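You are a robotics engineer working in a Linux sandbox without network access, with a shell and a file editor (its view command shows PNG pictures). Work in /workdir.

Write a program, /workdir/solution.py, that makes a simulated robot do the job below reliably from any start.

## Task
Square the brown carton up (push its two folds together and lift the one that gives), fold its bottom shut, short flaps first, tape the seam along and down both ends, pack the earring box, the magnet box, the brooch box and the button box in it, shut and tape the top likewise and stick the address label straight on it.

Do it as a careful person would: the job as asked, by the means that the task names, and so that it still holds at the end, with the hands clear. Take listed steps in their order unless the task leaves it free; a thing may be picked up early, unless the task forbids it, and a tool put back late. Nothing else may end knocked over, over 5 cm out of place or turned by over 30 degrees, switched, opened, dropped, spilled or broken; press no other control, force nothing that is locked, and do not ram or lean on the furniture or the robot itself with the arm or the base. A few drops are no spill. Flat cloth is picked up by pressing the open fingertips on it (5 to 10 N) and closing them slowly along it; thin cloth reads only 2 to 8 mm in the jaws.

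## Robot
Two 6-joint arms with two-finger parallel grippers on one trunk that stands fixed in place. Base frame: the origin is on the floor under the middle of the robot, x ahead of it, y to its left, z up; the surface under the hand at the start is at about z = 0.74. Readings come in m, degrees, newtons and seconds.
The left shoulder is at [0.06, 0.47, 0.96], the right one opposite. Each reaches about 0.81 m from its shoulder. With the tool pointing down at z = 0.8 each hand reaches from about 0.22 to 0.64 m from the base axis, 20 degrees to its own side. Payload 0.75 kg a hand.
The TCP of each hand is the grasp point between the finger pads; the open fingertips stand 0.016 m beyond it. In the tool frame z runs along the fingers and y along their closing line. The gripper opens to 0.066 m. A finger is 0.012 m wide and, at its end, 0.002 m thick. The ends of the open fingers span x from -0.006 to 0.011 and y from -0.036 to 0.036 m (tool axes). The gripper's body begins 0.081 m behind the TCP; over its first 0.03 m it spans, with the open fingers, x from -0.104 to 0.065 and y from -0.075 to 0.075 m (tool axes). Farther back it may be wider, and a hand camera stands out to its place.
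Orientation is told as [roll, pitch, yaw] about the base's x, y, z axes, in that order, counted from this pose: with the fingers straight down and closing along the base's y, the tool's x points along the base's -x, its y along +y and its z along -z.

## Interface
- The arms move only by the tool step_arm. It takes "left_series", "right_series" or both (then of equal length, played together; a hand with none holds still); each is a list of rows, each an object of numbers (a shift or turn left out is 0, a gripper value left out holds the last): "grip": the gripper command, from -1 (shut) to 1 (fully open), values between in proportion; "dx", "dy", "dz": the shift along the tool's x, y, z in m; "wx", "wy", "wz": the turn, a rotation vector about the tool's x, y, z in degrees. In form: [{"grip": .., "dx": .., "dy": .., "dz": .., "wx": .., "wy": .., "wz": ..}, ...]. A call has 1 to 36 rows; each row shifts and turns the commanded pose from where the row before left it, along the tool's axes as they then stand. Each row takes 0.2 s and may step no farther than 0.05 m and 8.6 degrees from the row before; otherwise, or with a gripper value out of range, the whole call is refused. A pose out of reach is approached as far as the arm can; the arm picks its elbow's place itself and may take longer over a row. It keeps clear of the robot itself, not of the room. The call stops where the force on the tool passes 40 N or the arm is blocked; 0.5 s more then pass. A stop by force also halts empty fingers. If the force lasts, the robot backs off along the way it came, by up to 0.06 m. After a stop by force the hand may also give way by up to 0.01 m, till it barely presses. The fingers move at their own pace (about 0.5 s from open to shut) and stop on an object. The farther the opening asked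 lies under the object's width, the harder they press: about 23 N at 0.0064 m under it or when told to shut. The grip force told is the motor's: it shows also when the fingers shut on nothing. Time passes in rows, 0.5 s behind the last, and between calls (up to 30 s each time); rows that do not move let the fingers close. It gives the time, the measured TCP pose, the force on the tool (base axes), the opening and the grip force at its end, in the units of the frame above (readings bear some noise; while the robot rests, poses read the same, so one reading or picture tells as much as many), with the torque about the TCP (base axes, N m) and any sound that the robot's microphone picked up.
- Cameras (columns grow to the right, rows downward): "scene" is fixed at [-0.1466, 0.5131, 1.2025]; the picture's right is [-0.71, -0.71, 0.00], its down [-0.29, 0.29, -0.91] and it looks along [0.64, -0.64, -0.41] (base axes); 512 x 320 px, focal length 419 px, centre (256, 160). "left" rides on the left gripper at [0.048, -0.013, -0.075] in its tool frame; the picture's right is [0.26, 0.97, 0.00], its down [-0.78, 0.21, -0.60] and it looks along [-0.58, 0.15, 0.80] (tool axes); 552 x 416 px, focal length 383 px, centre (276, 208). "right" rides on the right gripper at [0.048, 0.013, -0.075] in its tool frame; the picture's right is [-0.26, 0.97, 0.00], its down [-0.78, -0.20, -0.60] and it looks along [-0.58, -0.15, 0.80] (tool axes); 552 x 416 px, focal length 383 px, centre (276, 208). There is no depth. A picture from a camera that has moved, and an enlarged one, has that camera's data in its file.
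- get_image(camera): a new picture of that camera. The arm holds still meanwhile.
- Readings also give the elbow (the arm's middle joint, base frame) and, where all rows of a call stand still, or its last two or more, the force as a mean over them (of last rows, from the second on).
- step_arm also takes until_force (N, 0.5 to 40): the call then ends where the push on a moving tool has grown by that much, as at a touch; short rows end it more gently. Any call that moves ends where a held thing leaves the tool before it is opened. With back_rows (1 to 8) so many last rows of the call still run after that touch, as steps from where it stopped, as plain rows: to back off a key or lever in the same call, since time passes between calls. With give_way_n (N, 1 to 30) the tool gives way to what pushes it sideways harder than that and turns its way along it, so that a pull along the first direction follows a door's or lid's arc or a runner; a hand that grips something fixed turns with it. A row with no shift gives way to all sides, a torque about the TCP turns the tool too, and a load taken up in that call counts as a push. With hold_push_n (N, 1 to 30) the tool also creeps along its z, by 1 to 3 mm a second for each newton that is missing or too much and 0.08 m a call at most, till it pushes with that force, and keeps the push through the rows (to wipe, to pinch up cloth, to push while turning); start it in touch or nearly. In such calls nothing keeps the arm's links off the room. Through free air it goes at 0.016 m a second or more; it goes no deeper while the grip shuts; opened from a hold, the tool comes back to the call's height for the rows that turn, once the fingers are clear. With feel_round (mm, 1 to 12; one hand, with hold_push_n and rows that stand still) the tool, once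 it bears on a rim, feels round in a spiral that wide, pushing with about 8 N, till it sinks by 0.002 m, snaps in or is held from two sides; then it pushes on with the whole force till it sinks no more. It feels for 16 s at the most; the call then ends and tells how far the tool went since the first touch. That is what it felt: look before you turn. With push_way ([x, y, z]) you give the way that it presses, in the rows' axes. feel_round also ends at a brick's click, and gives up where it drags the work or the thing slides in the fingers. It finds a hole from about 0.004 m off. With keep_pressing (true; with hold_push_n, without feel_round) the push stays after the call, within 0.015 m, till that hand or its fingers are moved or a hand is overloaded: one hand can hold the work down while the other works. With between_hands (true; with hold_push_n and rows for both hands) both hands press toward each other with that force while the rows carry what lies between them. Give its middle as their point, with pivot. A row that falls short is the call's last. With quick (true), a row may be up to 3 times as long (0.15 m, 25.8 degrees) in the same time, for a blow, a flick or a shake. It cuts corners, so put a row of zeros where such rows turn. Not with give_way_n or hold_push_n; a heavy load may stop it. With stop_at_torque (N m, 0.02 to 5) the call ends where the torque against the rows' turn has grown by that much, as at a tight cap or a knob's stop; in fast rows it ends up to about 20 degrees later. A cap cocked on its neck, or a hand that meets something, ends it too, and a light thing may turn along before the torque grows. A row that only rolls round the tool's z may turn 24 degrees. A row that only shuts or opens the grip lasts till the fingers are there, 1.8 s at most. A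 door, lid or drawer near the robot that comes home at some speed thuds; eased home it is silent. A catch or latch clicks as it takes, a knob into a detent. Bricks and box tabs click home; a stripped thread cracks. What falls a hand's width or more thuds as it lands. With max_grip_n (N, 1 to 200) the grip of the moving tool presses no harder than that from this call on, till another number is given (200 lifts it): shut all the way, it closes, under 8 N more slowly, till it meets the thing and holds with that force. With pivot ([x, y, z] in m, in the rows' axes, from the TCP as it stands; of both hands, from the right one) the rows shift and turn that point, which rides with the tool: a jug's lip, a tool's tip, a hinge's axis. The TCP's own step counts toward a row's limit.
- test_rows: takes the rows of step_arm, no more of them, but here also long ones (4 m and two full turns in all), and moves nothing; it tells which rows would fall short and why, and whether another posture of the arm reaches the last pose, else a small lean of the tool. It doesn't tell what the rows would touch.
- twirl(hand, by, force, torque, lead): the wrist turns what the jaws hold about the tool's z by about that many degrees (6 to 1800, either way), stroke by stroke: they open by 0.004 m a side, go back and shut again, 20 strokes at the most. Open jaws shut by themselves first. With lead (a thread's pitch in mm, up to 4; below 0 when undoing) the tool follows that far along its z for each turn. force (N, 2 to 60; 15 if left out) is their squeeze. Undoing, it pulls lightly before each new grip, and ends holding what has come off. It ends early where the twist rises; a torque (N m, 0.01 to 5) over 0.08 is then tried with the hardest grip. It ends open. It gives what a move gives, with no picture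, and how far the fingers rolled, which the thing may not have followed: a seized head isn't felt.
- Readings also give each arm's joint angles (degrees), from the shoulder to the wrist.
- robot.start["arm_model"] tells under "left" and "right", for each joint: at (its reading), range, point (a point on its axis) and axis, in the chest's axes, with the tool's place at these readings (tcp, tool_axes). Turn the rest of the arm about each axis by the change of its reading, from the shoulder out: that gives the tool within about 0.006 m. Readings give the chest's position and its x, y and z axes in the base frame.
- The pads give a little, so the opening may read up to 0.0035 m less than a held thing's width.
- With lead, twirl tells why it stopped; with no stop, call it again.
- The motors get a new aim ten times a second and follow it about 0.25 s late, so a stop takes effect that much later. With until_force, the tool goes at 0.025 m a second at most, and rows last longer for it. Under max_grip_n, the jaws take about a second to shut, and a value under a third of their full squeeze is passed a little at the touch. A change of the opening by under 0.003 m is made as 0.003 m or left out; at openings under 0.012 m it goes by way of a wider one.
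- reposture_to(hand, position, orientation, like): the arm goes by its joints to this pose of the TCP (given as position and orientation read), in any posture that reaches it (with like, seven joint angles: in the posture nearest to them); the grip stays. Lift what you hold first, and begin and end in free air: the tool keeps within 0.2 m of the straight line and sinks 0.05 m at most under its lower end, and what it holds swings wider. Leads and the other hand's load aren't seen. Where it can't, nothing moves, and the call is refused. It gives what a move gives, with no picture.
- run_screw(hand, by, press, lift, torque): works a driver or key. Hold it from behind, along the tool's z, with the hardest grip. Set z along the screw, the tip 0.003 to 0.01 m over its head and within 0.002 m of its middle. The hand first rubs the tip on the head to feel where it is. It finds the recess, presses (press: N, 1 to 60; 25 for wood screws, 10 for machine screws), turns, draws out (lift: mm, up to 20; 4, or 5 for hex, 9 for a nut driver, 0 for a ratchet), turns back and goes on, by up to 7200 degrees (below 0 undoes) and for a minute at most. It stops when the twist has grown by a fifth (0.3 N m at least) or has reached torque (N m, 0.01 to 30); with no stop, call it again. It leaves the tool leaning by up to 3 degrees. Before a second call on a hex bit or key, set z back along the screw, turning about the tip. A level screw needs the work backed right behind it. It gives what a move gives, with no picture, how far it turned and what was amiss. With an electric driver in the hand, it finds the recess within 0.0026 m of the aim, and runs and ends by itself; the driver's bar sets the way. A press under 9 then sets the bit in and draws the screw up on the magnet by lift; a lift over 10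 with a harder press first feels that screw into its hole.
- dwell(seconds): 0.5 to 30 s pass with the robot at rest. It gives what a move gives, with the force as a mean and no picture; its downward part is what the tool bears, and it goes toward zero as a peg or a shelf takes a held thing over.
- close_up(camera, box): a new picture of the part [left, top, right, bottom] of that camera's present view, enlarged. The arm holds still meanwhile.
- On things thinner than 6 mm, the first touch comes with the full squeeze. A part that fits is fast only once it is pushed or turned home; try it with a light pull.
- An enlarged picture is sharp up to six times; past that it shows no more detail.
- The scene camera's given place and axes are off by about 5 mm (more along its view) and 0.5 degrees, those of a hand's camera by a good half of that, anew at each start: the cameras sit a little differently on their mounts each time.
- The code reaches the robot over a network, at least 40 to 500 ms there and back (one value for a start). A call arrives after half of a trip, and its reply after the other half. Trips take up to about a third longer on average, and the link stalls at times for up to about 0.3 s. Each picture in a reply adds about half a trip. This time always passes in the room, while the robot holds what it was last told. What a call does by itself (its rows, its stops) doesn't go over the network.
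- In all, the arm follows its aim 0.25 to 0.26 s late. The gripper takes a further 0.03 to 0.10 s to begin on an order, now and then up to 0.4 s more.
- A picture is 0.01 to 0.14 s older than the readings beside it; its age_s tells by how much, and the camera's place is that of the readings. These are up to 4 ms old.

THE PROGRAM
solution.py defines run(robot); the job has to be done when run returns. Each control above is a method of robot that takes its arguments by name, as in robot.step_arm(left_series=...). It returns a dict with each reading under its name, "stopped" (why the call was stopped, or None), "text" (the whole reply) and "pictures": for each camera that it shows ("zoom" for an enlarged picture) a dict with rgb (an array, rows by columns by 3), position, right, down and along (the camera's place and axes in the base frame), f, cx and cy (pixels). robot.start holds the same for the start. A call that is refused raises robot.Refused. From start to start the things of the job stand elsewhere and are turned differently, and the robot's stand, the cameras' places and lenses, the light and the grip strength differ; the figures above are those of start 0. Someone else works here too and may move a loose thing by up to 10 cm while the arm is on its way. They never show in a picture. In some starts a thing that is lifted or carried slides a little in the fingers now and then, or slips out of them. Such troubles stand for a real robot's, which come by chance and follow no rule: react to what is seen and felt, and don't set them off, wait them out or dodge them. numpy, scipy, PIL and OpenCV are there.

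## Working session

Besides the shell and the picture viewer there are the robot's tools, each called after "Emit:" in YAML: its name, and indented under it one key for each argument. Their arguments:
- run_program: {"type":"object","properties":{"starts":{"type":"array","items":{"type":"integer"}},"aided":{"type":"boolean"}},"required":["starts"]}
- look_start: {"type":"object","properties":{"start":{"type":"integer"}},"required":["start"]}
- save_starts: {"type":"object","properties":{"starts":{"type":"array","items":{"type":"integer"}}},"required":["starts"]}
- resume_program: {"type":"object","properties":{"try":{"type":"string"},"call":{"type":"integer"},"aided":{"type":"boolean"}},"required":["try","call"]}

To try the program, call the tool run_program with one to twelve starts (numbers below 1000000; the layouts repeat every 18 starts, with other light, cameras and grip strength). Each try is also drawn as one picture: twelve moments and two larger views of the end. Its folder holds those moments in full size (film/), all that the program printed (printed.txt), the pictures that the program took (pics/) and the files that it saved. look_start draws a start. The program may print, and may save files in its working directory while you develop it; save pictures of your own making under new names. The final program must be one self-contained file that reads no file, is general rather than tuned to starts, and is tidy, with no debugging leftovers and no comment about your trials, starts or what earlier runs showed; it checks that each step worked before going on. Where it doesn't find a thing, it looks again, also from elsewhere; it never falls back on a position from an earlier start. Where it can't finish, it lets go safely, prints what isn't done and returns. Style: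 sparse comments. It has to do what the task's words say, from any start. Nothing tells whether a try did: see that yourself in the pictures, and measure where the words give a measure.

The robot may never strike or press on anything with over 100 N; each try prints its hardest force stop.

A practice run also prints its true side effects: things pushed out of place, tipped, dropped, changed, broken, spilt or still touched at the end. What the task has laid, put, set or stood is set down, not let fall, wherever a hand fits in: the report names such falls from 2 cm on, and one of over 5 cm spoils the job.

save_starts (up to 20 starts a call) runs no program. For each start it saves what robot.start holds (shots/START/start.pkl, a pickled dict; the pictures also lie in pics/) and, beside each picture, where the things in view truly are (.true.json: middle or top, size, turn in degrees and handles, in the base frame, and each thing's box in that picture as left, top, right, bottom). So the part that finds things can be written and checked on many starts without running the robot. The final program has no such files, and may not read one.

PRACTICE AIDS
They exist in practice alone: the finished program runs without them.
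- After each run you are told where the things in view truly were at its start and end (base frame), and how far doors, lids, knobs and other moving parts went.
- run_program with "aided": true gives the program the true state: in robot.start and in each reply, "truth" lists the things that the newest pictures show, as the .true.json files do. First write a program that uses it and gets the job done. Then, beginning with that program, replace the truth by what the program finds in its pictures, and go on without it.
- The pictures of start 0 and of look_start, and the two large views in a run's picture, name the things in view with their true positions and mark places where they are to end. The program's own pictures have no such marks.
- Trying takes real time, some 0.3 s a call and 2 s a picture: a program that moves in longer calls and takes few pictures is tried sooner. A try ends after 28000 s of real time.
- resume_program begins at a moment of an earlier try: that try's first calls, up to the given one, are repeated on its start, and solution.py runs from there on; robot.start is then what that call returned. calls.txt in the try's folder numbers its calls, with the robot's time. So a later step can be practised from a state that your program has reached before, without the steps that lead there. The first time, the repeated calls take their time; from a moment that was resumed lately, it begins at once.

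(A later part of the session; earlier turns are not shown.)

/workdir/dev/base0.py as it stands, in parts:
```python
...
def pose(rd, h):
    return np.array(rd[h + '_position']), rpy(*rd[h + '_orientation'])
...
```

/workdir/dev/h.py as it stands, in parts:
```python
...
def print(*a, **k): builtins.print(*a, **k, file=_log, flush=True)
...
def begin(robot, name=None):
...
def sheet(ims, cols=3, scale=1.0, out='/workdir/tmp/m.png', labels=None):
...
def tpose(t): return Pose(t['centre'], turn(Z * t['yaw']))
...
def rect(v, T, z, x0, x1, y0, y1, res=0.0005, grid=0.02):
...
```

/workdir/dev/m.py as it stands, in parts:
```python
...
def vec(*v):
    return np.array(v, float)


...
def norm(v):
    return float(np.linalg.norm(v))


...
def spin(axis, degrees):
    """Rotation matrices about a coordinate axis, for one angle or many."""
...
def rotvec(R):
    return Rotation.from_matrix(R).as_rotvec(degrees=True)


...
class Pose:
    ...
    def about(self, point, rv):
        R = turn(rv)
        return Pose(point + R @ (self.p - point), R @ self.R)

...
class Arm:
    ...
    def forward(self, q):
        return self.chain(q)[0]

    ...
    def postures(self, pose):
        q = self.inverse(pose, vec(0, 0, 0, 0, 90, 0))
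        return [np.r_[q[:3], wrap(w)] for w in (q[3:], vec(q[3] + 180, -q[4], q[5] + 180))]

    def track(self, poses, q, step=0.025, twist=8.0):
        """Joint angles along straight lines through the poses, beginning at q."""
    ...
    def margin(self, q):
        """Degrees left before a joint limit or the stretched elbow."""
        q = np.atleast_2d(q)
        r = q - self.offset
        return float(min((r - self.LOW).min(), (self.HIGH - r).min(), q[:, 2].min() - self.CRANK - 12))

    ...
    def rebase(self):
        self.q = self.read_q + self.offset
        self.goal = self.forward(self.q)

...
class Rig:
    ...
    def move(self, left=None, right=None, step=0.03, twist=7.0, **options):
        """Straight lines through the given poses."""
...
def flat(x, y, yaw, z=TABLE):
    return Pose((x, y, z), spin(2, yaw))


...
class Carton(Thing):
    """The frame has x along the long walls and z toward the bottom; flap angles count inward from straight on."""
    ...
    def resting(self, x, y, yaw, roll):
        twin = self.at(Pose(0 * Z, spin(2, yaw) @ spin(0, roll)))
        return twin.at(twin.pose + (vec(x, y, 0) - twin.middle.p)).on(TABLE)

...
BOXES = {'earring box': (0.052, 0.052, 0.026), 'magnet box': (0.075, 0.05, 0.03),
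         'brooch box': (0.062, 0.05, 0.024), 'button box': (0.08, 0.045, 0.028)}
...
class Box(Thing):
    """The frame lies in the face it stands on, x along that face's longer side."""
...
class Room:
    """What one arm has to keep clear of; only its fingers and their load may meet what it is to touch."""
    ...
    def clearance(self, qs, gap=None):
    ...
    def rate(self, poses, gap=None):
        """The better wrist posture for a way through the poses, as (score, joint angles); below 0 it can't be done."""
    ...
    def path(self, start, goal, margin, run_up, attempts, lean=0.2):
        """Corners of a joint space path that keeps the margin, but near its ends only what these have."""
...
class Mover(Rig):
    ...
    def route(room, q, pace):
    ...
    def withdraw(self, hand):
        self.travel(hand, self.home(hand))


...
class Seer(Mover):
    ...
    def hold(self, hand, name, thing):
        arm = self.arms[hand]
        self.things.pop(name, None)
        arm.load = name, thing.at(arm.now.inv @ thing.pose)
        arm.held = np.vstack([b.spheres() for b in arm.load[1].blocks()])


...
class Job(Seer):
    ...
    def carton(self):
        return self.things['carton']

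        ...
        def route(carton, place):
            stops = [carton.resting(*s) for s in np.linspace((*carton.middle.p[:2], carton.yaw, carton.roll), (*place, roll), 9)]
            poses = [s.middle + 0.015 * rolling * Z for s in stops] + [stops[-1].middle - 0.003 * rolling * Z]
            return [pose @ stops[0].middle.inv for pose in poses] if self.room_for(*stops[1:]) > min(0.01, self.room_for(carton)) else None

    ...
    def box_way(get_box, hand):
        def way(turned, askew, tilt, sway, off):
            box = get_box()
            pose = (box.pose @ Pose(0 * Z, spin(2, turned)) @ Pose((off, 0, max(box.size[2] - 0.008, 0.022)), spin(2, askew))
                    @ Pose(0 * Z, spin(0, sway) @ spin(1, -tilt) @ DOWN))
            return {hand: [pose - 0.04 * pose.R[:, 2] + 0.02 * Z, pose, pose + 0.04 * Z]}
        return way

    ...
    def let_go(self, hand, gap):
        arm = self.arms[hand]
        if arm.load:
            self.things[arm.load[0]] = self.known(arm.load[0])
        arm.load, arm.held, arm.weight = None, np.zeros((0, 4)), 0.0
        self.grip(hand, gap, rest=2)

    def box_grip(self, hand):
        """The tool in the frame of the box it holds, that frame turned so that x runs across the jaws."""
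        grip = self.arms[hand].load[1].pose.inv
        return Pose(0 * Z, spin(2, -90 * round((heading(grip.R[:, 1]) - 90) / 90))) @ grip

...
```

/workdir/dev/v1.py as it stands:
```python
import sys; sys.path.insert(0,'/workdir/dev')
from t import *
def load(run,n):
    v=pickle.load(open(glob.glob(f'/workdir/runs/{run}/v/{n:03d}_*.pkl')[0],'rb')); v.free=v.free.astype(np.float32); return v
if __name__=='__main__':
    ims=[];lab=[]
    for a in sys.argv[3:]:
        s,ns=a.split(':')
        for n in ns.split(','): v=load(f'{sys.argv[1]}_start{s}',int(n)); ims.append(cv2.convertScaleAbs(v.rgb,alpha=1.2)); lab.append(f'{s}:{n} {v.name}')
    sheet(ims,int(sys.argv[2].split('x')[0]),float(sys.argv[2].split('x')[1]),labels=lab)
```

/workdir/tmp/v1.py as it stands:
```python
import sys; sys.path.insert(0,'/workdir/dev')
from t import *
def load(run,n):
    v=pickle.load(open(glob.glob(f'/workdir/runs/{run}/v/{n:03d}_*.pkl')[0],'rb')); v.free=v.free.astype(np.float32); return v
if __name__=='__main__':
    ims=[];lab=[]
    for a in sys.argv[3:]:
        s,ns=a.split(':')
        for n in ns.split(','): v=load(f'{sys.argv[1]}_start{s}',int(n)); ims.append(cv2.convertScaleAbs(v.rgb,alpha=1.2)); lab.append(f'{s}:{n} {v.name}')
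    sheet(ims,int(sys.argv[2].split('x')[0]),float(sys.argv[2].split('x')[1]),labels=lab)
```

```bash
cd /workdir && cat > tmp/a1.py <<'E'
import os; os.environ['DRY']='1'
import sys; sys.path.insert(0,'/workdir/dev')
from t import *
g=begin(None,'trouble1_70'); a=g.left
name,box=a.load
print('load',name,box.pose.p,rotvec(box.pose.R),'offset',a.offset)
g.let_go('left',0.066)
g.things[name]=Box(name,flat(0.367,0.295,-120))
way=g.box_way(lambda:g.things[name],'left')
P=way(180,0,22,0,0)['left']
for q in a.postures(P[1]): print(q-a.offset)
q=min(a.postures(P[1]),key=lambda q:norm(q-a.offset-vec(-40,22,118,-152,-46,58)))
a.read_q=q-a.offset; a.rebase(); a.gap=0.05; g.hold('left',name,g.things[name])
g.move(left=P[2]); g.withdraw('right')
goal=vec(-48.4,54.7,30.5,-19.3,110.2,125.2)+a.offset
room=Room(g,'left')
tr=np.array(g.route(room,goal,0.024))
c=room.clearance(tr)
for k,(q,cc) in enumerate(zip(tr,c)):
    T=a.forward(q); print(k,np.round(q-a.offset).astype(int),round(cc*1000),np.round(T.p*1000).astype(int),np.round(T.R[:,2],2))
E
python3 tmp/a1.py | cut -c1-130
```

```text
load magnet box [ 0.0117 -0.0017  0.019 ] [-174.9157    0.0869   41.0627] offset [-1.3947  0.2701 -0.3997  1.4822 -2.3732 -0.988 ]
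[ -40.2736   27.7379  118.5659   30.8736   45.6485 -126.3306]
[ -40.2736   27.7379  118.5659 -149.1264  -40.9021   53.6694]
   path left 0.023 FAILED ends [25. 10.]
0 [ -40   21  118 -150  -44   61] 21 [383 286 810] [ 0.25  0.28 -0.92]
1 [ -40   20  117 -147  -41   63] 28 [399 276 818] [ 0.32  0.24 -0.92]
2 [ -40   19  116 -145  -39   65] 36 [413 267 828] [ 0.38  0.2  -0.91]
3 [ -40   19  115 -142  -37   67] 40 [427 257 839] [ 0.43  0.15 -0.89]
4 [ -39   18  114 -139  -34   70] 34 [440 247 851] [ 0.49  0.1  -0.87]
5 [ -39   17  113 -137  -32   72] 34 [452 237 863] [ 0.54  0.06 -0.84]
6 [ -39   17  113 -134  -29   74] 37 [464 226 877] [ 0.58  0.01 -0.81]
7 [ -39   16  112 -132  -27   77] 36 [474 216 891] [ 0.62 -0.04 -0.78]
8 [ -39   15  111 -129  -24   79] 35 [483 206 906] [ 0.66 -0.09 -0.75]
9 [ -39   15  110 -127  -22   81] 30 [491 196 921] [ 0.69 -0.14 -0.71]
10 [ -38   14  109 -124  -19   84] 30 [498 186 937] [ 0.71 -0.19 -0.67]
11 [ -38   14  109 -124  -19   84] 30 [498 186 937] [ 0.71 -0.19 -0.67]
12 [ -39   15  108 -120  -15   86] 23 [502 165 941] [ 0.72 -0.27 -0.64]
13 [ -39   16  107 -116  -10   89] 20 [503 144 945] [ 0.71 -0.35 -0.61]
14 [ -39   18  106 -111   -6   92] 16 [502 123 948] [ 0.7  -0.42 -0.58]
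15 [ -40   19  104 -107   -1   94] 18 [498 103 950] [ 0.67 -0.5  -0.56]
16 [ -40   20  103 -103    3   97] 20 [492  84 950] [ 0.62 -0.57 -0.54]
17 [-41  21 102 -99   7  99] 23 [483  66 949] [ 0.57 -0.63 -0.53]
18 [-41  22 101 -95  12 102] 20 [473  49 947] [ 0.51 -0.68 -0.53]
19 [-41  23 100 -90  16 105] 18 [461  35 944] [ 0.44 -0.73 -0.53]
20 [-42  24  98 -86  21 107] 17 [447  22 939] [ 0.36 -0.76 -0.54]
21 [-42  25  97 -82  25 110] 16 [433  12 932] [ 0.28 -0.79 -0.55]
22 [-42  27  96 -78  29 113] 16 [418   4 925] [ 0.19 -0.8  -0.57]
23 [-43  28  95 -73  34 115] 16 [402  -2 917] [ 0.11 -0.8  -0.59]
24 [-43  29  94 -69  38 118] 17 [386  -4 908] [ 0.02 -0.78 -0.62]
25 [-44  30  92 -65  43 121] 17 [371  -4 898] [-0.06 -0.76 -0.65]
26 [-44  30  92 -65  43 121] 17 [371  -4 898] [-0.06 -0.76 -0.65]
27 [-44  32  89 -63  47 120] 23 [366 -11 900] [-0.12 -0.75 -0.65]
28 [-44  33  86 -60  51 120] 18 [362 -16 902] [-0.17 -0.73 -0.66]
29 [-44  35  82 -58  55 119] 15 [357 -20 903] [-0.23 -0.71 -0.67]
30 [-44  35  82 -58  55 119] 15 [357 -20 903] [-0.23 -0.71 -0.67]
31 [-44  36  78 -55  59 120] 13 [353 -23 905] [-0.28 -0.68 -0.68]
32 [-45  38  74 -52  64 120] 12 [350 -25 907] [-0.33 -0.64 -0.7 ]
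33 [-45  40  70 -49  68 120] 13 [347 -25 908] [-0.36 -0.59 -0.72]
34 [-45  41  66 -46  73 120] 16 [345 -23 908] [-0.4  -0.54 -0.74]
35 [-46  43  62 -43  78 121] 17 [344 -20 909] [-0.42 -0.48 -0.77]
36 [-46  45  58 -40  82 121] 15 [344 -16 909] [-0.44 -0.42 -0.79]
37 [-46  46  53 -37  87 121] 14 [345 -11 909] [-0.45 -0.36 -0.82]
38 [-46  48  49 -34  91 121] 13 [347  -5 909] [-0.45 -0.29 -0.84]
39 [-47  50  45 -30  96 121] 12 [349   2 910] [-0.45 -0.23 -0.87]
40 [-47  51  41 -27 100 122] 11 [352  10 911] [-0.44 -0.16 -0.88]
41 [-47  53  37 -24 105 122] 11 [355  18 913] [-0.43 -0.09 -0.9 ]
42 [-48  55  33 -21 109 122] 10 [358  27 916] [-0.41 -0.03 -0.91]
43 [-48  55  33 -21 109 122] 10 [358  27 916] [-0.41 -0.03 -0.91]
44 [-48  55  30 -19 110 125] 10 [360  25 923] [-0.37 -0.01 -0.93]
45 [-48  55  30 -19 110 125] 10 [360  25 923] [-0.37 -0.01 -0.93]
```

```bash
cd /workdir && cat > tmp/a2.py <<'E'
import glob,re,numpy as np
tot=cross=0; D=[]; N=[]
for d in sorted(glob.glob('runs/0[89][0-9]_start*')):
    if d[5:8] not in ('086','089','090'): continue
    C=[l.split() for l in open(d+'/calls.txt')]; C=[c for c in C if c and c[0].isdigit()]
    t={int(c[0]):float(c[1]) for c in C}
    L=np.loadtxt(d+'/lag.txt'); prev={}
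    for r in L:
        n=int(r[0]); s=r[1]; dur=t[n]-t.get(n-1,0)
        if s in prev:
            x=prev[s][12]*r[12]<0
            (D if x else N).append(dur)
            if dur>12.5 and x: print(d[5:],n,s,'dur',round(dur,1),'q5',round(prev[s][12]),round(r[12]),'q4',round(prev[s][11]),round(r[11]),'plan',round(r[5]),round(r[6]))
        prev[s]=r
D=np.array(D);N=np.array(N); print(len(D),len(N)); print(np.percentile(D,[10,50,75,90,95,99]),np.percentile(N,[10,50,75,90,95,99]))
E
python3 tmp/a2.py | tail -30
```

```text
086_start40 850 1.0 dur 37.8 q5 55 -63 q4 83 88 plan 88 -64
086_start43 37 1.0 dur 14.9 q5 49 -62 q4 -77 -162 plan -162 -62
086_start45 979 1.0 dur 33.5 q5 31 0 q4 132 195 plan 146 -56
089_start57 37 1.0 dur 13.3 q5 49 -60 q4 -77 -160 plan -160 -61
089_start57 52 1.0 dur 16.6 q5 51 -40 q4 -43 -118 plan -119 -41
089_start61 67 1.0 dur 16.2 q5 44 -61 q4 -29 -158 plan -158 -61
089_start62 67 1.0 dur 16.6 q5 -47 60 q4 148 17 plan 17 61
089_start63 49 1.0 dur 23.5 q5 34 -54 q4 -24 -159 plan -159 -54
089_start64 60 1.0 dur 18.3 q5 -45 33 q4 -155 -23 plan -23 33
089_start64 473 1.0 dur 16.8 q5 -54 51 q4 153 33 plan 33 52
089_start66 111 1.0 dur 29.7 q5 52 -46 q4 56 112 plan 112 -45
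090_start58 900 1.0 dur 13.3 q5 60 -26 q4 14 118 plan 117 -26
090_start67 67 1.0 dur 18.9 q5 25 -14 q4 -110 4 plan 4 -14
090_start69 49 1.0 dur 13.8 q5 36 -65 q4 -29 -158 plan -158 -66
090_start69 554 1.0 dur 16.4 q5 52 -73 q4 -32 -151 plan -150 -73
090_start69 758 1.0 dur 13.3 q5 -27 16 q4 -142 -103 plan -100 17
090_start70 449 1.0 dur 12.7 q5 27 -43 q4 -54 -139 plan -139 -43
090_start70 469 1.0 dur 16.0 q5 -46 45 q4 -153 -67 plan -65 46
090_start72 86 1.0 dur 16.7 q5 -42 59 q4 141 44 plan 45 59
090_start75 50 1.0 dur 20.1 q5 51 -40 q4 -42 -119 plan -119 -41
907 19232
[ 5.06  8.    8.6   9.34  9.8  16.6 ] [1.  1.8 3.2 5.6 7.  9.4]
```

```bash
cd /workdir && cat > tmp/a3.py <<'E'
import os; os.environ['DRY']='1'
import sys; sys.path.insert(0,'/workdir/dev')
from t import *
g=begin(None,'trouble1_70'); a=g.left
g.let_go('left',0.066); g.withdraw('right')
C0=g.carton
def test(name,tilt,side,under,x,y,yaw,stops,lean=0):
    g.things['carton']=C0.resting(x,y,yaw,-180)
    box=Box(name,flat(0.36,0.25,0)); P=g.box_way(lambda:box,'left')(0,0,tilt,0,0)['left']
    q=a.postures(P[1])[0]; a.read_q=q-a.offset; a.rebase(); a.gap=box.size[1]; g.things[name]=box; g.hold('left',name,box)
    length=box.size[0]
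    floor=g.carton.lid-Z*(2*Carton.LID-Carton.BOARD-under)
    place=floor@Pose(Y*side*(Carton.WIDE/2-length/2-0.003),spin(2,side*90))
    poses=[place@g.box_grip('left')+floor.R@vec(-l,-side*i,0)+Z*(up-under*(up>0.05)) for l,i,up in stops]
    room=Room(g,'left',[*BOXES,'carton','table']); full=Room(g,'left')
    sc,qs=room.rate(poses)
    if qs is None: qs=a.track(poses,a.postures(poses[0])[0])
    out=(round(qs[:,2].min()-a.CRANK-12),round(a.margin(qs)),round(1000*room.clearance(qs).min()),round(1000*full.clearance(qs[0])[0]),round(1000*full.clearance(qs[:-4]).min()))
    a.load=None; a.held=np.zeros((0,4)); g.things.pop(name,None)
    return out
old=[(0,.012,.16),(0,.012,.1),(0,.006,.07),(0,0,.03),(0,0,-.002)]
new=[(.06,.012,.215),(.035,.012,.15),(.02,.012,.1),(.01,.006,.07),(0,0,.03),(0,0,-.002)]
for st in (old,new):
  print(st)
  for x,y,yaw in ((.385,.04,-84),(.384,.027,-87),(.395,.02,-90),(.37,.05,-77)):
    for tilt in (22,26):
        print(x,y,yaw,tilt,[test(n,tilt,s,u,x,y,yaw,st) for n,s,u in (('earring box',1,0),('magnet box',-1,0),('brooch box',1,.026),('button box',-1,.03))])
E
python3 tmp/a3.py | cut -c1-170
```

```text
[(0, 0.012, 0.16), (0, 0.012, 0.1), (0, 0.006, 0.07), (0, 0, 0.03), (0, 0, -0.002)]
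0.385 0.04 -84 22 [(42, 17, 5, 26, 7), (16, 9, 10, 12, 7), (43, 20, 15, 27, 10), (15, 12, 10, 12, 10)]
0.385 0.04 -84 26 [(45, 17, 14, 28, 7), (11, 7, 6, 11, 7), (45, 21, 13, 29, 10), (10, 10, 6, 11, 10)]
0.384 0.027 -87 22 [(38, 15, 5, 24, 7), (6, 6, 10, 10, 7), (39, 19, 14, 25, 10), (4, 4, 10, 10, 10)]
0.384 0.027 -87 26 [(41, 16, 13, 26, 7), (-5, -5, 6, 12, 7), (42, 19, 13, 27, 10), (-12, -12, 6, 14, 10)]
0.395 0.02 -90 22 [(34, 13, 5, 21, 7), (-12, -12, 10, 14, 7), (35, 17, 13, 22, 10), (-12, -12, 12, 14, 10)]
0.395 0.02 -90 26 [(38, 14, 13, 23, 7), (-12, -12, 6, 14, 7), (39, 17, 13, 24, 10), (-12, -12, 6, 15, 10)]
0.37 0.05 -77 22 [(46, 19, 5, 30, 7), (30, 9, 10, 17, 7), (47, 23, 17, 31, 10), (29, 8, 12, 17, 10)]
0.37 0.05 -77 26 [(48, 19, 14, 31, 7), (28, 6, 6, 16, 7), (49, 23, 13, 32, 10), (27, 5, 6, 15, 10)]
[(0.06, 0.012, 0.215), (0.035, 0.012, 0.15), (0.02, 0.012, 0.1), (0.01, 0.006, 0.07), (0, 0, 0.03), (0, 0, -0.002)]
0.385 0.04 -84 22 [(48, 17, 5, 45, 7), (32, 9, 10, 27, 7), (48, 20, 14, 46, 10), (31, 12, 10, 27, 10)]
0.385 0.04 -84 26 [(50, 17, 13, 47, 7), (28, 7, 6, 24, 7), (50, 21, 13, 47, 10), (27, 10, 6, 24, 10)]
0.384 0.027 -87 22 [(44, 15, 5, 42, 7), (26, 7, 10, 22, 7), (45, 19, 14, 43, 10), (24, 9, 10, 22, 10)]
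0.384 0.027 -87 26 [(47, 16, 13, 44, 7), (22, 4, 6, 20, 7), (47, 19, 13, 45, 10), (20, 6, 6, 19, 10)]
0.395 0.02 -90 22 [(40, 13, 5, 38, 7), (17, 2, 10, 16, 7), (40, 17, 13, 39, 10), (14, 4, 11, 16, 10)]
0.395 0.02 -90 26 [(43, 14, 13, 40, 7), (10, -2, 6, 14, 7), (44, 17, 13, 41, 10), (7, 0, 6, 13, 10)]
0.37 0.05 -77 22 [(53, 19, 5, 49, 7), (42, 7, 10, 36, 7), (53, 23, 14, 50, 10), (41, 7, 12, 36, 10)]
0.37 0.05 -77 26 [(54, 19, 13, 50, 7), (40, 5, 6, 34, 7), (54, 23, 13, 51, 10), (38, 5, 6, 34, 10)]
```

```bash
cd /workdir && cat > tmp/a4.py <<'E'
exec(open('/workdir/tmp/a3.py').read().split('def test')[0])
def test(name,tilt,side,under,x,y,yaw,stops,v=False):
    g.things['carton']=C0.resting(x,y,yaw,-180)
    box=Box(name,flat(0.36,0.25,0)); P=g.box_way(lambda:box,'left')(0,0,tilt,0,0)['left']
    q=a.postures(P[1])[0]; a.read_q=q-a.offset; a.rebase(); a.gap=box.size[1]; g.things[name]=box; g.hold('left',name,box)
    length=box.size[0]
    floor=g.carton.lid-Z*(2*Carton.LID-Carton.BOARD-under)
    place=floor@Pose(Y*side*(Carton.WIDE/2-length/2-0.003),spin(2,side*90))
    poses=[(place@g.box_grip('left')).about(place.p,-lean*floor.R[:,1])+floor.R@vec(-l,-side*i,0)+Z*(up-under*(up>0.05)) for l,i,up,lean in stops]
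    room=Room(g,'left',[*BOXES,'carton','table']); full=Room(g,'left')
    sc,qs=room.rate(poses)
    if qs is None: qs=a.track(poses,a.postures(poses[0])[0])
    out=(round(qs[:,2].min()-a.CRANK-12),round(a.margin(qs)),round(1000*room.clearance(qs).min()),round(1000*full.clearance(qs[0])[0]),round(1000*full.clearance(qs[:-4]).min()))
    if v:
        for p in poses: print('    ',why(g,'left',[p]).split('|')[0])
    a.load=None; a.held=np.zeros((0,4)); g.things.pop(name,None)
    return out
n0=[(.06,.012,.215,0),(.035,.012,.15,0),(.02,.012,.1,0),(.01,.006,.07,0),(0,0,.03,0),(0,0,-.002,0)]
n1=[(.03,.012,.215,12),(.015,.012,.15,10),(.008,.012,.1,7),(.003,.006,.07,5),(0,0,.03,3),(0,0,-.002,1)]
n2=[(.0,.012,.22,15),(.0,.012,.15,12),(.0,.012,.1,9),(.0,.006,.07,6),(0,0,.03,4),(0,0,-.002,2)]
for st in (n0,n1,n2):
  print(st); test('magnet box',22,-1,0,.384,.027,-87,st,True)
  for x,y,yaw in ((.385,.04,-84),(.384,.027,-87),(.395,.02,-90),(.37,.05,-77)):
    for tilt in (22,26):
        print(x,y,yaw,tilt,[test(n,tilt,s,u,x,y,yaw,st) for n,s,u in (('earring box',1,0),('magnet box',-1,0),('brooch box',1,.026),('button box',-1,.03))])
E
python3 tmp/a4.py | cut -c1-170
```

```text
[(0.06, 0.012, 0.215, 0), (0.035, 0.012, 0.15, 0), (0.02, 0.012, 0.1, 0), (0.01, 0.006, 0.07, 0), (0, 0, 0.03, 0), (0, 0, -0.002, 0)]
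     m 14 [-46  38  50 -17 106 129] q5 106 (22, 'robot', 0, '0/1') 
     m 21 [-47  45  51 -17  98 129] q5 98 (15, 'robot', 0, '0/1') 
     m 17 [-48  50  51 -17  93 130] q5 93 (12, 'robot', 0, '0/1') 
     m 14 [-49  53  50 -17  90 130] q5 90 (7, 'carton', 40, '0/1') 
     m 10 [-50  58  50 -18  86 130] q5 86 (1, 'carton', 37, '0/1') 
     m 7 [-50  61  50 -18  83 131] q5 83 (-4, 'carton', 35, '0/1') 
0.385 0.04 -84 22 [(48, 17, 5, 45, 7), (32, 9, 10, 27, 7), (48, 20, 14, 46, 10), (31, 12, 10, 27, 10)]
0.385 0.04 -84 26 [(50, 17, 13, 47, 7), (28, 7, 6, 24, 7), (50, 21, 13, 47, 10), (27, 10, 6, 24, 10)]
0.384 0.027 -87 22 [(44, 15, 5, 42, 7), (26, 7, 10, 22, 7), (45, 19, 14, 43, 10), (24, 9, 10, 22, 10)]
0.384 0.027 -87 26 [(47, 16, 13, 44, 7), (22, 4, 6, 20, 7), (47, 19, 13, 45, 10), (20, 6, 6, 19, 10)]
0.395 0.02 -90 22 [(40, 13, 5, 38, 7), (17, 2, 10, 16, 7), (40, 17, 13, 39, 10), (14, 4, 11, 16, 10)]
0.395 0.02 -90 26 [(43, 14, 13, 40, 7), (10, -2, 6, 14, 7), (44, 17, 13, 41, 10), (7, 0, 6, 13, 10)]
0.37 0.05 -77 22 [(53, 19, 5, 49, 7), (42, 7, 10, 36, 7), (53, 23, 14, 50, 10), (41, 7, 12, 36, 10)]
0.37 0.05 -77 26 [(54, 19, 13, 50, 7), (40, 5, 6, 34, 7), (54, 23, 13, 51, 10), (38, 5, 6, 34, 10)]
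[(0.03, 0.012, 0.215, 12), (0.015, 0.012, 0.15, 10), (0.008, 0.012, 0.1, 7), (0.003, 0.006, 0.07, 5), (0, 0, 0.03, 3), (0, 0, -0.002, 1)]
     m 25 [-45  36  56 -24  95 134] q5 95 (26, 'robot', 0, '0/1') 
     m 26 [-46  41  58 -23  89 135] q5 89 (19, 'robot', 0, '0/1') 
     m 20 [-47  47  56 -21  86 134] q5 86 (13, 'robot', 0, '0/1') 
     m 16 [-49  51  55 -20  85 133] q5 85 (7, 'carton', 37, '0/1') 
     m 12 [-50  55  54 -19  82 132] q5 82 (1, 'carton', 40, '0/1') 
     m 7 [-50  60  51 -18  82 132] q5 82 (-4, 'carton', 35, '0/1') 
0.385 0.04 -84 22 [(49, 18, 5, 48, 7), (34, 10, 10, 31, 7), (50, 21, 12, 49, 10), (33, 10, 10, 30, 10)]
0.385 0.04 -84 26 [(51, 18, 12, 49, 7), (30, 8, 6, 28, 7), (52, 21, 12, 50, 10), (29, 7, 6, 27, 10)]
0.384 0.027 -87 22 [(46, 16, 5, 45, 7), (28, 7, 10, 26, 7), (47, 19, 12, 46, 10), (27, 8, 10, 25, 10)]
0.384 0.027 -87 26 [(48, 16, 12, 47, 7), (23, 4, 6, 23, 7), (49, 20, 12, 47, 10), (23, 4, 6, 22, 10)]
0.395 0.02 -90 22 [(41, 14, 5, 41, 7), (19, 3, 10, 20, 7), (43, 17, 12, 42, 10), (18, 5, 11, 19, 10)]
0.395 0.02 -90 26 [(44, 15, 12, 43, 7), (13, -1, 6, 17, 7), (45, 18, 12, 44, 10), (11, 1, 6, 16, 10)]
0.37 0.05 -77 22 [(54, 20, 5, 52, 7), (43, 12, 10, 40, 7), (55, 23, 12, 53, 10), (43, 12, 12, 40, 10)]
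0.37 0.05 -77 26 [(55, 20, 12, 53, 7), (41, 13, 6, 37, 7), (56, 23, 12, 53, 10), (40, 15, 6, 37, 10)]
[(0.0, 0.012, 0.22, 15), (0.0, 0.012, 0.15, 12), (0.0, 0.012, 0.1, 9), (0.0, 0.006, 0.07, 6), (0, 0, 0.03, 4), (0, 0, -0.002, 2)]
     m 24 [-46  40  48 -26  96 132] q5 96 (21, 'robot', 0, '0/1') 
     m 24 [-47  43  55 -24  88 135] q5 88 (17, 'robot', 0, '0/1') 
     m 20 [-47  48  56 -22  85 135] q5 85 (13, 'robot', 0, '0/1') 
     m 17 [-49  51  55 -21  84 134] q5 84 (7, 'carton', 37, '0/1') 
     m 13 [-50  55  56 -20  81 133] q5 81 (1, 'carton', 40, '0/1') 
     m 8 [-50  59  53 -19  81 133] q5 81 (-5, 'carton', 35, '0/1') 
0.385 0.04 -84 22 [(50, 18, 5, 43, 7), (31, 11, 10, 25, 7), (51, 21, 15, 44, 10), (30, 11, 11, 25, 10)]
0.385 0.04 -84 26 [(52, 19, 14, 44, 7), (28, 7, 6, 22, 7), (53, 22, 13, 45, 10), (27, 7, 6, 22, 10)]
0.384 0.027 -87 22 [(47, 17, 5, 40, 7), (25, 8, 10, 21, 7), (48, 20, 15, 41, 10), (24, 7, 10, 20, 10)]
0.384 0.027 -87 26 [(49, 17, 14, 42, 7), (20, 5, 6, 17, 7), (50, 20, 13, 43, 10), (19, 8, 6, 17, 10)]
0.395 0.02 -90 22 [(43, 14, 5, 36, 7), (14, 4, 10, 15, 7), (44, 18, 13, 37, 10), (12, 6, 11, 14, 10)]
0.395 0.02 -90 26 [(45, 15, 13, 38, 7), (6, 0, 6, 12, 7), (47, 19, 13, 39, 10), (4, 3, 6, 12, 10)]
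0.37 0.05 -77 22 [(55, 21, 5, 48, 7), (43, 13, 10, 34, 7), (56, 24, 15, 48, 10), (42, 13, 12, 34, 10)]
0.37 0.05 -77 26 [(57, 21, 14, 48, 7), (40, 14, 6, 32, 7), (57, 24, 13, 49, 10), (40, 15, 6, 31, 10)]
```

```bash
cd /workdir && for f in runs/08[169]_start*/log.txt runs/090_start*/log.txt; do awk -v f=${f:5:11} '/^== /{st=$2} /MOVED\?/{split(prev,a," "); m=1; who=a[3]} m&&/^   obs/{match($0,/ d[0-9]+ /); printf "%s %s %s%s; ", f, st, who, substr($0,RSTART,RLENGTH); m=0} {prev=$0}' $f; done; echo; cat src/30_see.py
```

```text
081_start21 clear brooch d62 ; 081_start21 seal gun d0 ; 081_start24 clear magnet d81 ; 081_start25 clear earring d136 ; 081_start29 fill brooch d79 ; 086_start40 clear brooch d46 ; 086_start45 fill brooch d77 ; 089_start56 stand carton d12 ; 089_start57 clear brooch d55 ; 089_start58 fill magnet d59 ; 089_start64 clear magnet d81 ; 090_start56 clear brooch d51 ; 090_start70 clear brooch d100 ; 090_start70 fill carton d98 ; 090_start75 clear earring d123 ; 


# ---------------------------------------------------------------- looking

class Seer(Mover):
    """Keeps track of where the things are."""
    UNMOVED, LYING = (0.002, 0.002, 0.0015, 0.5, 0.5, 1), (0.02, 0.02, 0.0025, 0.8, 0.8, 12)
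    HELD, LOOSE = (0.008, 0.002, 0.008, 1.2, 8, 1.2), (0.015, 0.015, 0.015, 10, 10, 10)

    def explore(self):
        views, landmarks = survey(self)
        self.things['leaflet'] = find_leaflet(landmarks)
        self.swing(**{hand: self.home(hand) for hand in HANDS}, rest=1)
        views.append(self.look('scene'))
        self.tables = {name: table_colour([v for v in views if v.name == name]) for name in (*HANDS, 'scene')}
        self.take_stock([classify(v, self.tables[v.name]) for v in views])

    def take_stock(self, views):
        foot = self.things['leaflet'].pose
        self.depth = float(np.clip((foot @ vec(0, -0.13 - foot.p[1], 0))[0] - 0.19, 0.385, 0.44))
        models = {'feeder': Feeder(flat(0, 0, 0)), 'gun': Gun(flat(0, 0, 0)).on(TABLE),
                  'carton': Carton(Pose(0 * Z)).resting(0, 0, -90, 90), **{name: Box(name, flat(0, 0, 0)) for name in BOXES}}
        for name, model in models.items():
            yaws = np.arange(-54, 55, 6) if name == 'carton' else np.arange(0, 360, 10)
            fit = self.best_fit(name, likely_places(model, views, (0.47, -0.12), (0.24, 0.55), yaws, 4), views, self.LYING)
            self.things[name] = fit.thing
            if not fit.sure:
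                self.observe(name)
        self.align_scene(views[-1], Group(Pose(0 * Z), [self.things[name] for name in models]))
        self.gun_home = self.things['gun'].pose
        self.edge = self.find_edge([v for v in views if v.pose.p[0] > 0.27 and v.name != 'scene'])

    def align_scene(self, view, group):
        """The leaflet's print leaves the scene camera free to swing about it; the outlines of the things settle that."""
        others = Solid(self.things['robot'].blocks() + self.things['leaflet'].blocks())
        for _ in range(2):
            fit = Fit(group, [view], others, [0.003] * 3 + [0.7] * 3, Pose(self.things['leaflet'].pose @ vec(0, 0.05, 0.13)))
            if fit.agreement > 0.55:
                self.scene.pose = view.pose = fit.thing.pose.inv @ view.pose

    def find_edge(self, views):
        """Where the table's colour begins, on the near side."""
        spots = np.stack(np.meshgrid(np.arange(0.185, 0.34, 0.002), np.arange(-0.4, 0.34, 0.01), TABLE, indexing='ij'), -1)[:, :, 0]
        rises, things = 0, self.around('robot')
        for view in views:
            seen = view.shows(spots) & (things.distance(spots.reshape(-1, 3)).reshape(spots.shape[:2]) > 0.012)
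            bare = view.tint('table', view.project(spots))
            rises = rises + ((bare[6:] - bare[:-6]) * seen[6:] * seen[:-6]).sum(1)
        return spots[3 + np.argmax(ndimage.gaussian_filter1d(rises, 1.5)), 0, 0]

    def holder(self, name):
        return next((arm for arm in self.arms.values() if arm.load and arm.load[0] == name), None)

    def known(self, name):
        arm = self.holder(name)
        return arm.load[1].at(arm.now @ arm.load[1].pose) if arm else self.things[name]

    def around(self, name):
        names = [*self.things, *(arm.load[0] for arm in self.arms.values() if arm.load)]
        return Solid([b for other in names if other not in (name, 'table', 'beyond') for b in self.known(other).blocks()])

    def best_fit(self, name, guesses, views, spread, angles=()):
        others, arm = self.around(name), self.holder(name)
        if arm:
            guesses = [guess.changed(np.r_[slid, 0, slid, 0, swing, 0, 0 * guess.angles], arm.now)
                       for guess, slid, swing in product(guesses, (0, -0.013, 0.013), (0, -9, 9))]
        fit = max((Fit(guess, views, others, np.r_[spread, guess.play], arm and arm.now) for guess in guesses), key=lambda fit: fit.score)
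        for k in np.flatnonzero(fit.thing.play > 10):
            if fit.missed(k) or k in angles:
                trials = range(-45, 56, 25) if k % 2 else range(-5, 96, 25) if k else range(3, 104, 20)
                bent = [fit.thing.changed(np.eye(len(fit.spread))[6 + k] * (to - fit.thing.angles[k])) for to in trials]
                fits = [fit] + [Fit(guess, views, others, fit.spread) for guess in bent]
                fit = max(fits, key=lambda f: f.evidence(k) + 2 * (f is fits[0]) - 9 * (k % 2 and f.thing.angles[k] > 70))
        return fit

    def glance(self, thing, margin, cameras=(*HANDS, 'scene')):
        """Pictures from those cameras that face the thing as they stand."""
        views = []
        for name in cameras:
            camera = self.scene if name == 'scene' else self.arms[name].camera
            if name != 'scene':
                camera.pose = self.arms[name].now @ self.arms[name].lens
            points = thing.outline()[camera.shows(thing.outline())]
            if len(points) > 1 and thing.faces(camera.pose.p):
                pixels, pad = camera.project(points), camera.f * margin / camera.depth(points).mean()
                half = ((np.ptp(pixels, axis=0) / 2 + pad) / camera.size).max() * camera.size
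                half = np.clip(half, camera.size / 12, camera.size / 2)
                middle = np.clip((pixels.min(0) + pixels.max(0)) / 2, half, camera.size - half)
                view = self.look(name, np.r_[middle - half, middle + half] if half[0] < 0.4 * camera.size[0] else None)
                views.append(classify(view, self.tables[name]))
        return views

    def look_at(self, thing, seen, size=None):
        """Brings the camera of a free hand to see the thing from a new side; gives that hand."""
        point, size = thing.middle.p, size or np.ptp(thing.outline(), axis=0).max()
        used = [unit(v.pose.p - point) for v in seen]
        screens = Solid([b for t in self.things.values() for b in t.blocks() if t.middle.apart(thing.middle)[0] > 0.02 or size < 0.1])

        def way(hand, azimuth, rise, far, roll):
            back, other = spin(2, azimuth) @ spin(1, -rise) @ X, self.arms[HANDS[1 - HANDS.index(hand)]]
            line = point + np.outer(np.linspace(0.05, far, 8), back)
            if thing.face is not None and back @ thing.face < 0.5:
                return None
            if between((line, 0), [part[:35] for part in other.body(other.q)]).min() > 0.02 and screens.depth(line[-1], (point + 0.02 * Z - line[-1])[None])[0] > 0.9:
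                R = spin(2, azimuth) @ spin(1, -90 - rise) @ spin(2, roll) @ spin(0, -8)
                return {hand: [Pose(line[-1], R) @ self.arms[hand].lens.inv]}

        options = [(0.5 * max([0] + [u @ spin(2, azimuth) @ spin(1, -rise) @ X for u in used]) ** 4 + abs(rise - 55) / 250 + 0.1 * bool(more),
                    hand, azimuth, rise, 0.2 + 0.5 * size + more, roll)
                   for hand in HANDS if not self.arms[hand].load
                   for azimuth, rise, more, roll in product(range(0, 360, 30), (-5, 15, 35) if point[2] > 1.02 else (35, 55, 75),
                                                             (0, -0.04, 0.06), range(0, 360, 60))]
        platform = Thing(Pose(0 * Z), [((-0.4, -0.7, 0), (0.2, 0.7, 0.92))])
        chosen = self.choose(way, options, 0.066, instead={'platform': platform}, beside=None, enough=0.7)
        if chosen:
            (hand, *_), tracks = chosen
            self.travel(hand, tracks[hand][0], 0.066)
            return [hand]
        return []

    def unmoved(self, name):
        """Looks without moving, and tells whether the thing is still where it is thought to be."""
        thing = self.things[name]
        fit = Fit(thing, self.glance(thing, 0.03), self.around(name), np.r_[self.UNMOVED, np.minimum(thing.play, 3)], reach=0.01)
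        if fit.agreement > 0.5 and np.abs(fit.thing.corner_points() - thing.corner_points()).max() < 0.012:
            self.things[name] = fit.thing
            return True
        return False

    def review(self):
        """One look over the table; what someone has moved is found anew."""
        view = classify(self.look('scene'), self.tables['scene'])
        for name in self.things.keys() & {'carton', 'gun', 'feeder', *BOXES}:
            thing = self.things[name]
            fit = Fit(thing, [view], self.around(name), np.r_[self.UNMOVED, np.minimum(thing.play, 3)], reach=0.01)
            if len(fit.hits) > 9 and fit.hits.mean() < 0.2:
                with suppress(Trouble):
                    self.follow(name)

    def is_home(self, gun_pose):
        shift, angle = gun_pose.apart(self.gun_home)
        return shift < 0.04 and angle < 24

    def follow(self, name):
        before = self.things[name].pose
        self.observe(name)
        if name == 'gun' and self.is_home(before):
            self.gun_home = self.things[name].pose @ before.inv @ self.gun_home

    def contains(self, name):
        """Whether the colour of that box shows inside the open carton."""
        carton = self.things['carton']
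        inside = Thing(carton.lid - 0.06 * Z, [((-0.1, -0.07, 0), (0.1, 0.07, 0))])
        inside.face, spots, walls = Z, inside.blocks()[0].points(0.005), Solid(carton.blocks())
        views, cameras = [], HANDS
        for attempt in range(3):
            for view in self.glance(inside, 0.02, cameras):
                shown = spots[view.shows(spots) & (walls.depth(view.pose.p, spots - view.pose.p) > 1)]
                if len(shown) and (view.tint(name, view.project(shown)) > 0.6).sum() > 15:
                    return True
                views.append(view)
            cameras = attempt < 2 and self.look_at(inside, views)
        return False

    def check_grip(self, name):
        """Notes how a held thing has slid in the fingers, if that shows without moving."""
        fit = self.best_fit(name, [self.known(name)], self.glance(self.known(name), 0.02, [self.holder(name).name, 'scene']), self.HELD)
        if fit.agreement > 0.6:
            self.hold(self.holder(name).name, name, fit.thing)

    def find_gun(self):
        """A gun that has fallen may lie well off, on any side, and on the carton too."""
        gun, views = self.things['gun'], []
        for attempt in range(6):
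            centre = gun.pose.toward(self.gun_home, (0.3, 0.6, 0)[attempt % 3]).p
            area = Thing(flat(*centre[:2], 0), [((-0.22, -0.22, 0), (0.22, 0.22, 0.05))])
            views += self.glance(area, 0.1, self.look_at(area, views) + ['scene'] * (attempt % 3 == 0))
            shapes = gun.tumbles() + [shape.on(self.things['carton'].lid.p[2]) for shape in gun.tumbles()[:3]]
            guesses = [place for shape in shapes for place in likely_places(shape, views, centre, 0.3, np.arange(0, 360, 10), 2)]
            fit = self.best_fit('gun', guesses, views, self.LOOSE)
            if fit.agreement > 0.5:
                views += self.glance(fit.thing, 0.1, self.look_at(fit.thing, views))
                fit = self.best_fit('gun', [fit.thing, *guesses], views, self.LOOSE)
                if fit.blur < 0.003 + 0.0005 * attempt:
                    self.things['gun'] = fit.thing
                    return
        raise Trouble('the tape gun is not to be seen')

    def observe(self, name, others=(), angles=()):
        """Finds the thing anew, moving free hands to see it if need be; others are further guesses."""
        arm, thing = self.holder(name), self.known(name)
        spread, views = self.HELD if arm else self.LYING, self.glance(thing, 0.04)
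        for attempt in range(7):
            if name == 'gun' and not arm and attempt == 2:
                return self.find_gun()
            fit = self.best_fit(name, [thing, *others], views, spread, angles)
            if views and arm and fit.agreement < 0.65:
                fit = max(fit, self.best_fit(name, [fit.thing], views, self.LOOSE), key=lambda fit: fit.score)
            if views and not arm and (fit.agreement < 0.65 or not fit.sure):
                guesses = [place for shape in [thing, *others, *thing.tumbles() * (attempt > 1)] for place in
                           likely_places(shape, views, thing.middle.p, 0.12 + 0.05 * attempt, np.arange(-80, 81, 10), 2)]
                fit = self.best_fit(name, [fit.thing, *guesses], views, spread, angles)
            surprise = np.abs(fit.thing.angles - thing.angles).max(initial=0) > 30 and attempt < 2
            if fit.blur < 0.0026 + 0.0004 * attempt and not surprise and all(fit.doubt[6 + k] < 5 or attempt > 2 for k in angles):
                if arm:
                    self.hold(arm.name, name, fit.thing)
                else:
                    self.things[name] = fit.thing
                return
            aim = fit.thing if fit.agreement > 0.5 else thing
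            cameras = self.look_at(aim, views, size=0.3 if attempt > 2 else None) + ['scene'] * (not arm)
            if attempt == 3 and fit.agreement < 0.55:
                views, cameras = [], (*HANDS, 'scene')
            views += self.glance(aim, 0.15, cameras)
        raise Trouble(f'the {name} is not to be seen')

    def hold(self, hand, name, thing):
        arm = self.arms[hand]
        self.things.pop(name, None)
        arm.load = name, thing.at(arm.now.inv @ thing.pose)
        arm.held = np.vstack([b.spheres() for b in arm.load[1].blocks()])


def find_leaflet(landmarks):
    """The leaflet leans back at the table's far side, and its print yields many landmarks."""
    x, y, z = landmarks[(landmarks[:, 2] > TABLE + 0.085) & (landmarks[:, 0] > 0.55) & (landmarks[:, 1] < 0.2)].T
    feet = x - (z - TABLE) * np.tan(np.radians(30))
    foot, slope = max(product(np.arange(0.5, 0.75, 0.002), np.arange(-0.3, 0.3, 0.01)),
                      key=lambda line: np.exp(-((feet - line[0] + line[1] * y) / 0.004) ** 2).sum())
    on = np.abs(feet - foot + slope * y) < 0.006
    if on.sum() < 12:
        raise Trouble('the leaflet is not to be seen')
    middle = np.percentile(y[on], 97) - 0.195
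    return leaflet(flat(foot - slope * middle, middle, np.degrees(np.arctan(slope))))
```

```bash
cd /workdir && cat > tmp/a5.py <<'E'
import sys; sys.path.insert(0,'/workdir/dev')
from t import *
from v1 import load
g=begin(None,'shut_56')
v=load('090_start56',249); t=v.truth['red tape gun']; print(t)
G=g.things['gun'].pose
ims=[]
for n in (248,249,346,347):
    v=load('090_start56',n); t=v.truth.get('red tape gun')
    if not t: continue
    P=g.gauge@tpose(t)
    ims.append(rect(v,P,0.02,-0.17,0.18,-0.09,0.09,0.0005,0.02))
sheet(ims+[cv2.convertScaleAbs(load('090_start56',n).rgb,alpha=1.3) for n in (261,263)],2,1.0)
E
python3 tmp/a5.py
```

```text
{'name': 'red tape gun', 'centre': [0.464, -0.592, 0.769], 'size': [0.307, 0.125, 0.058], 'yaw': 10.0, 'tilt': 0, 'foot_top_z': [0.74, 0.798], 'handles': [[0.375, -0.625, 0.769]], 'n': 249}
```

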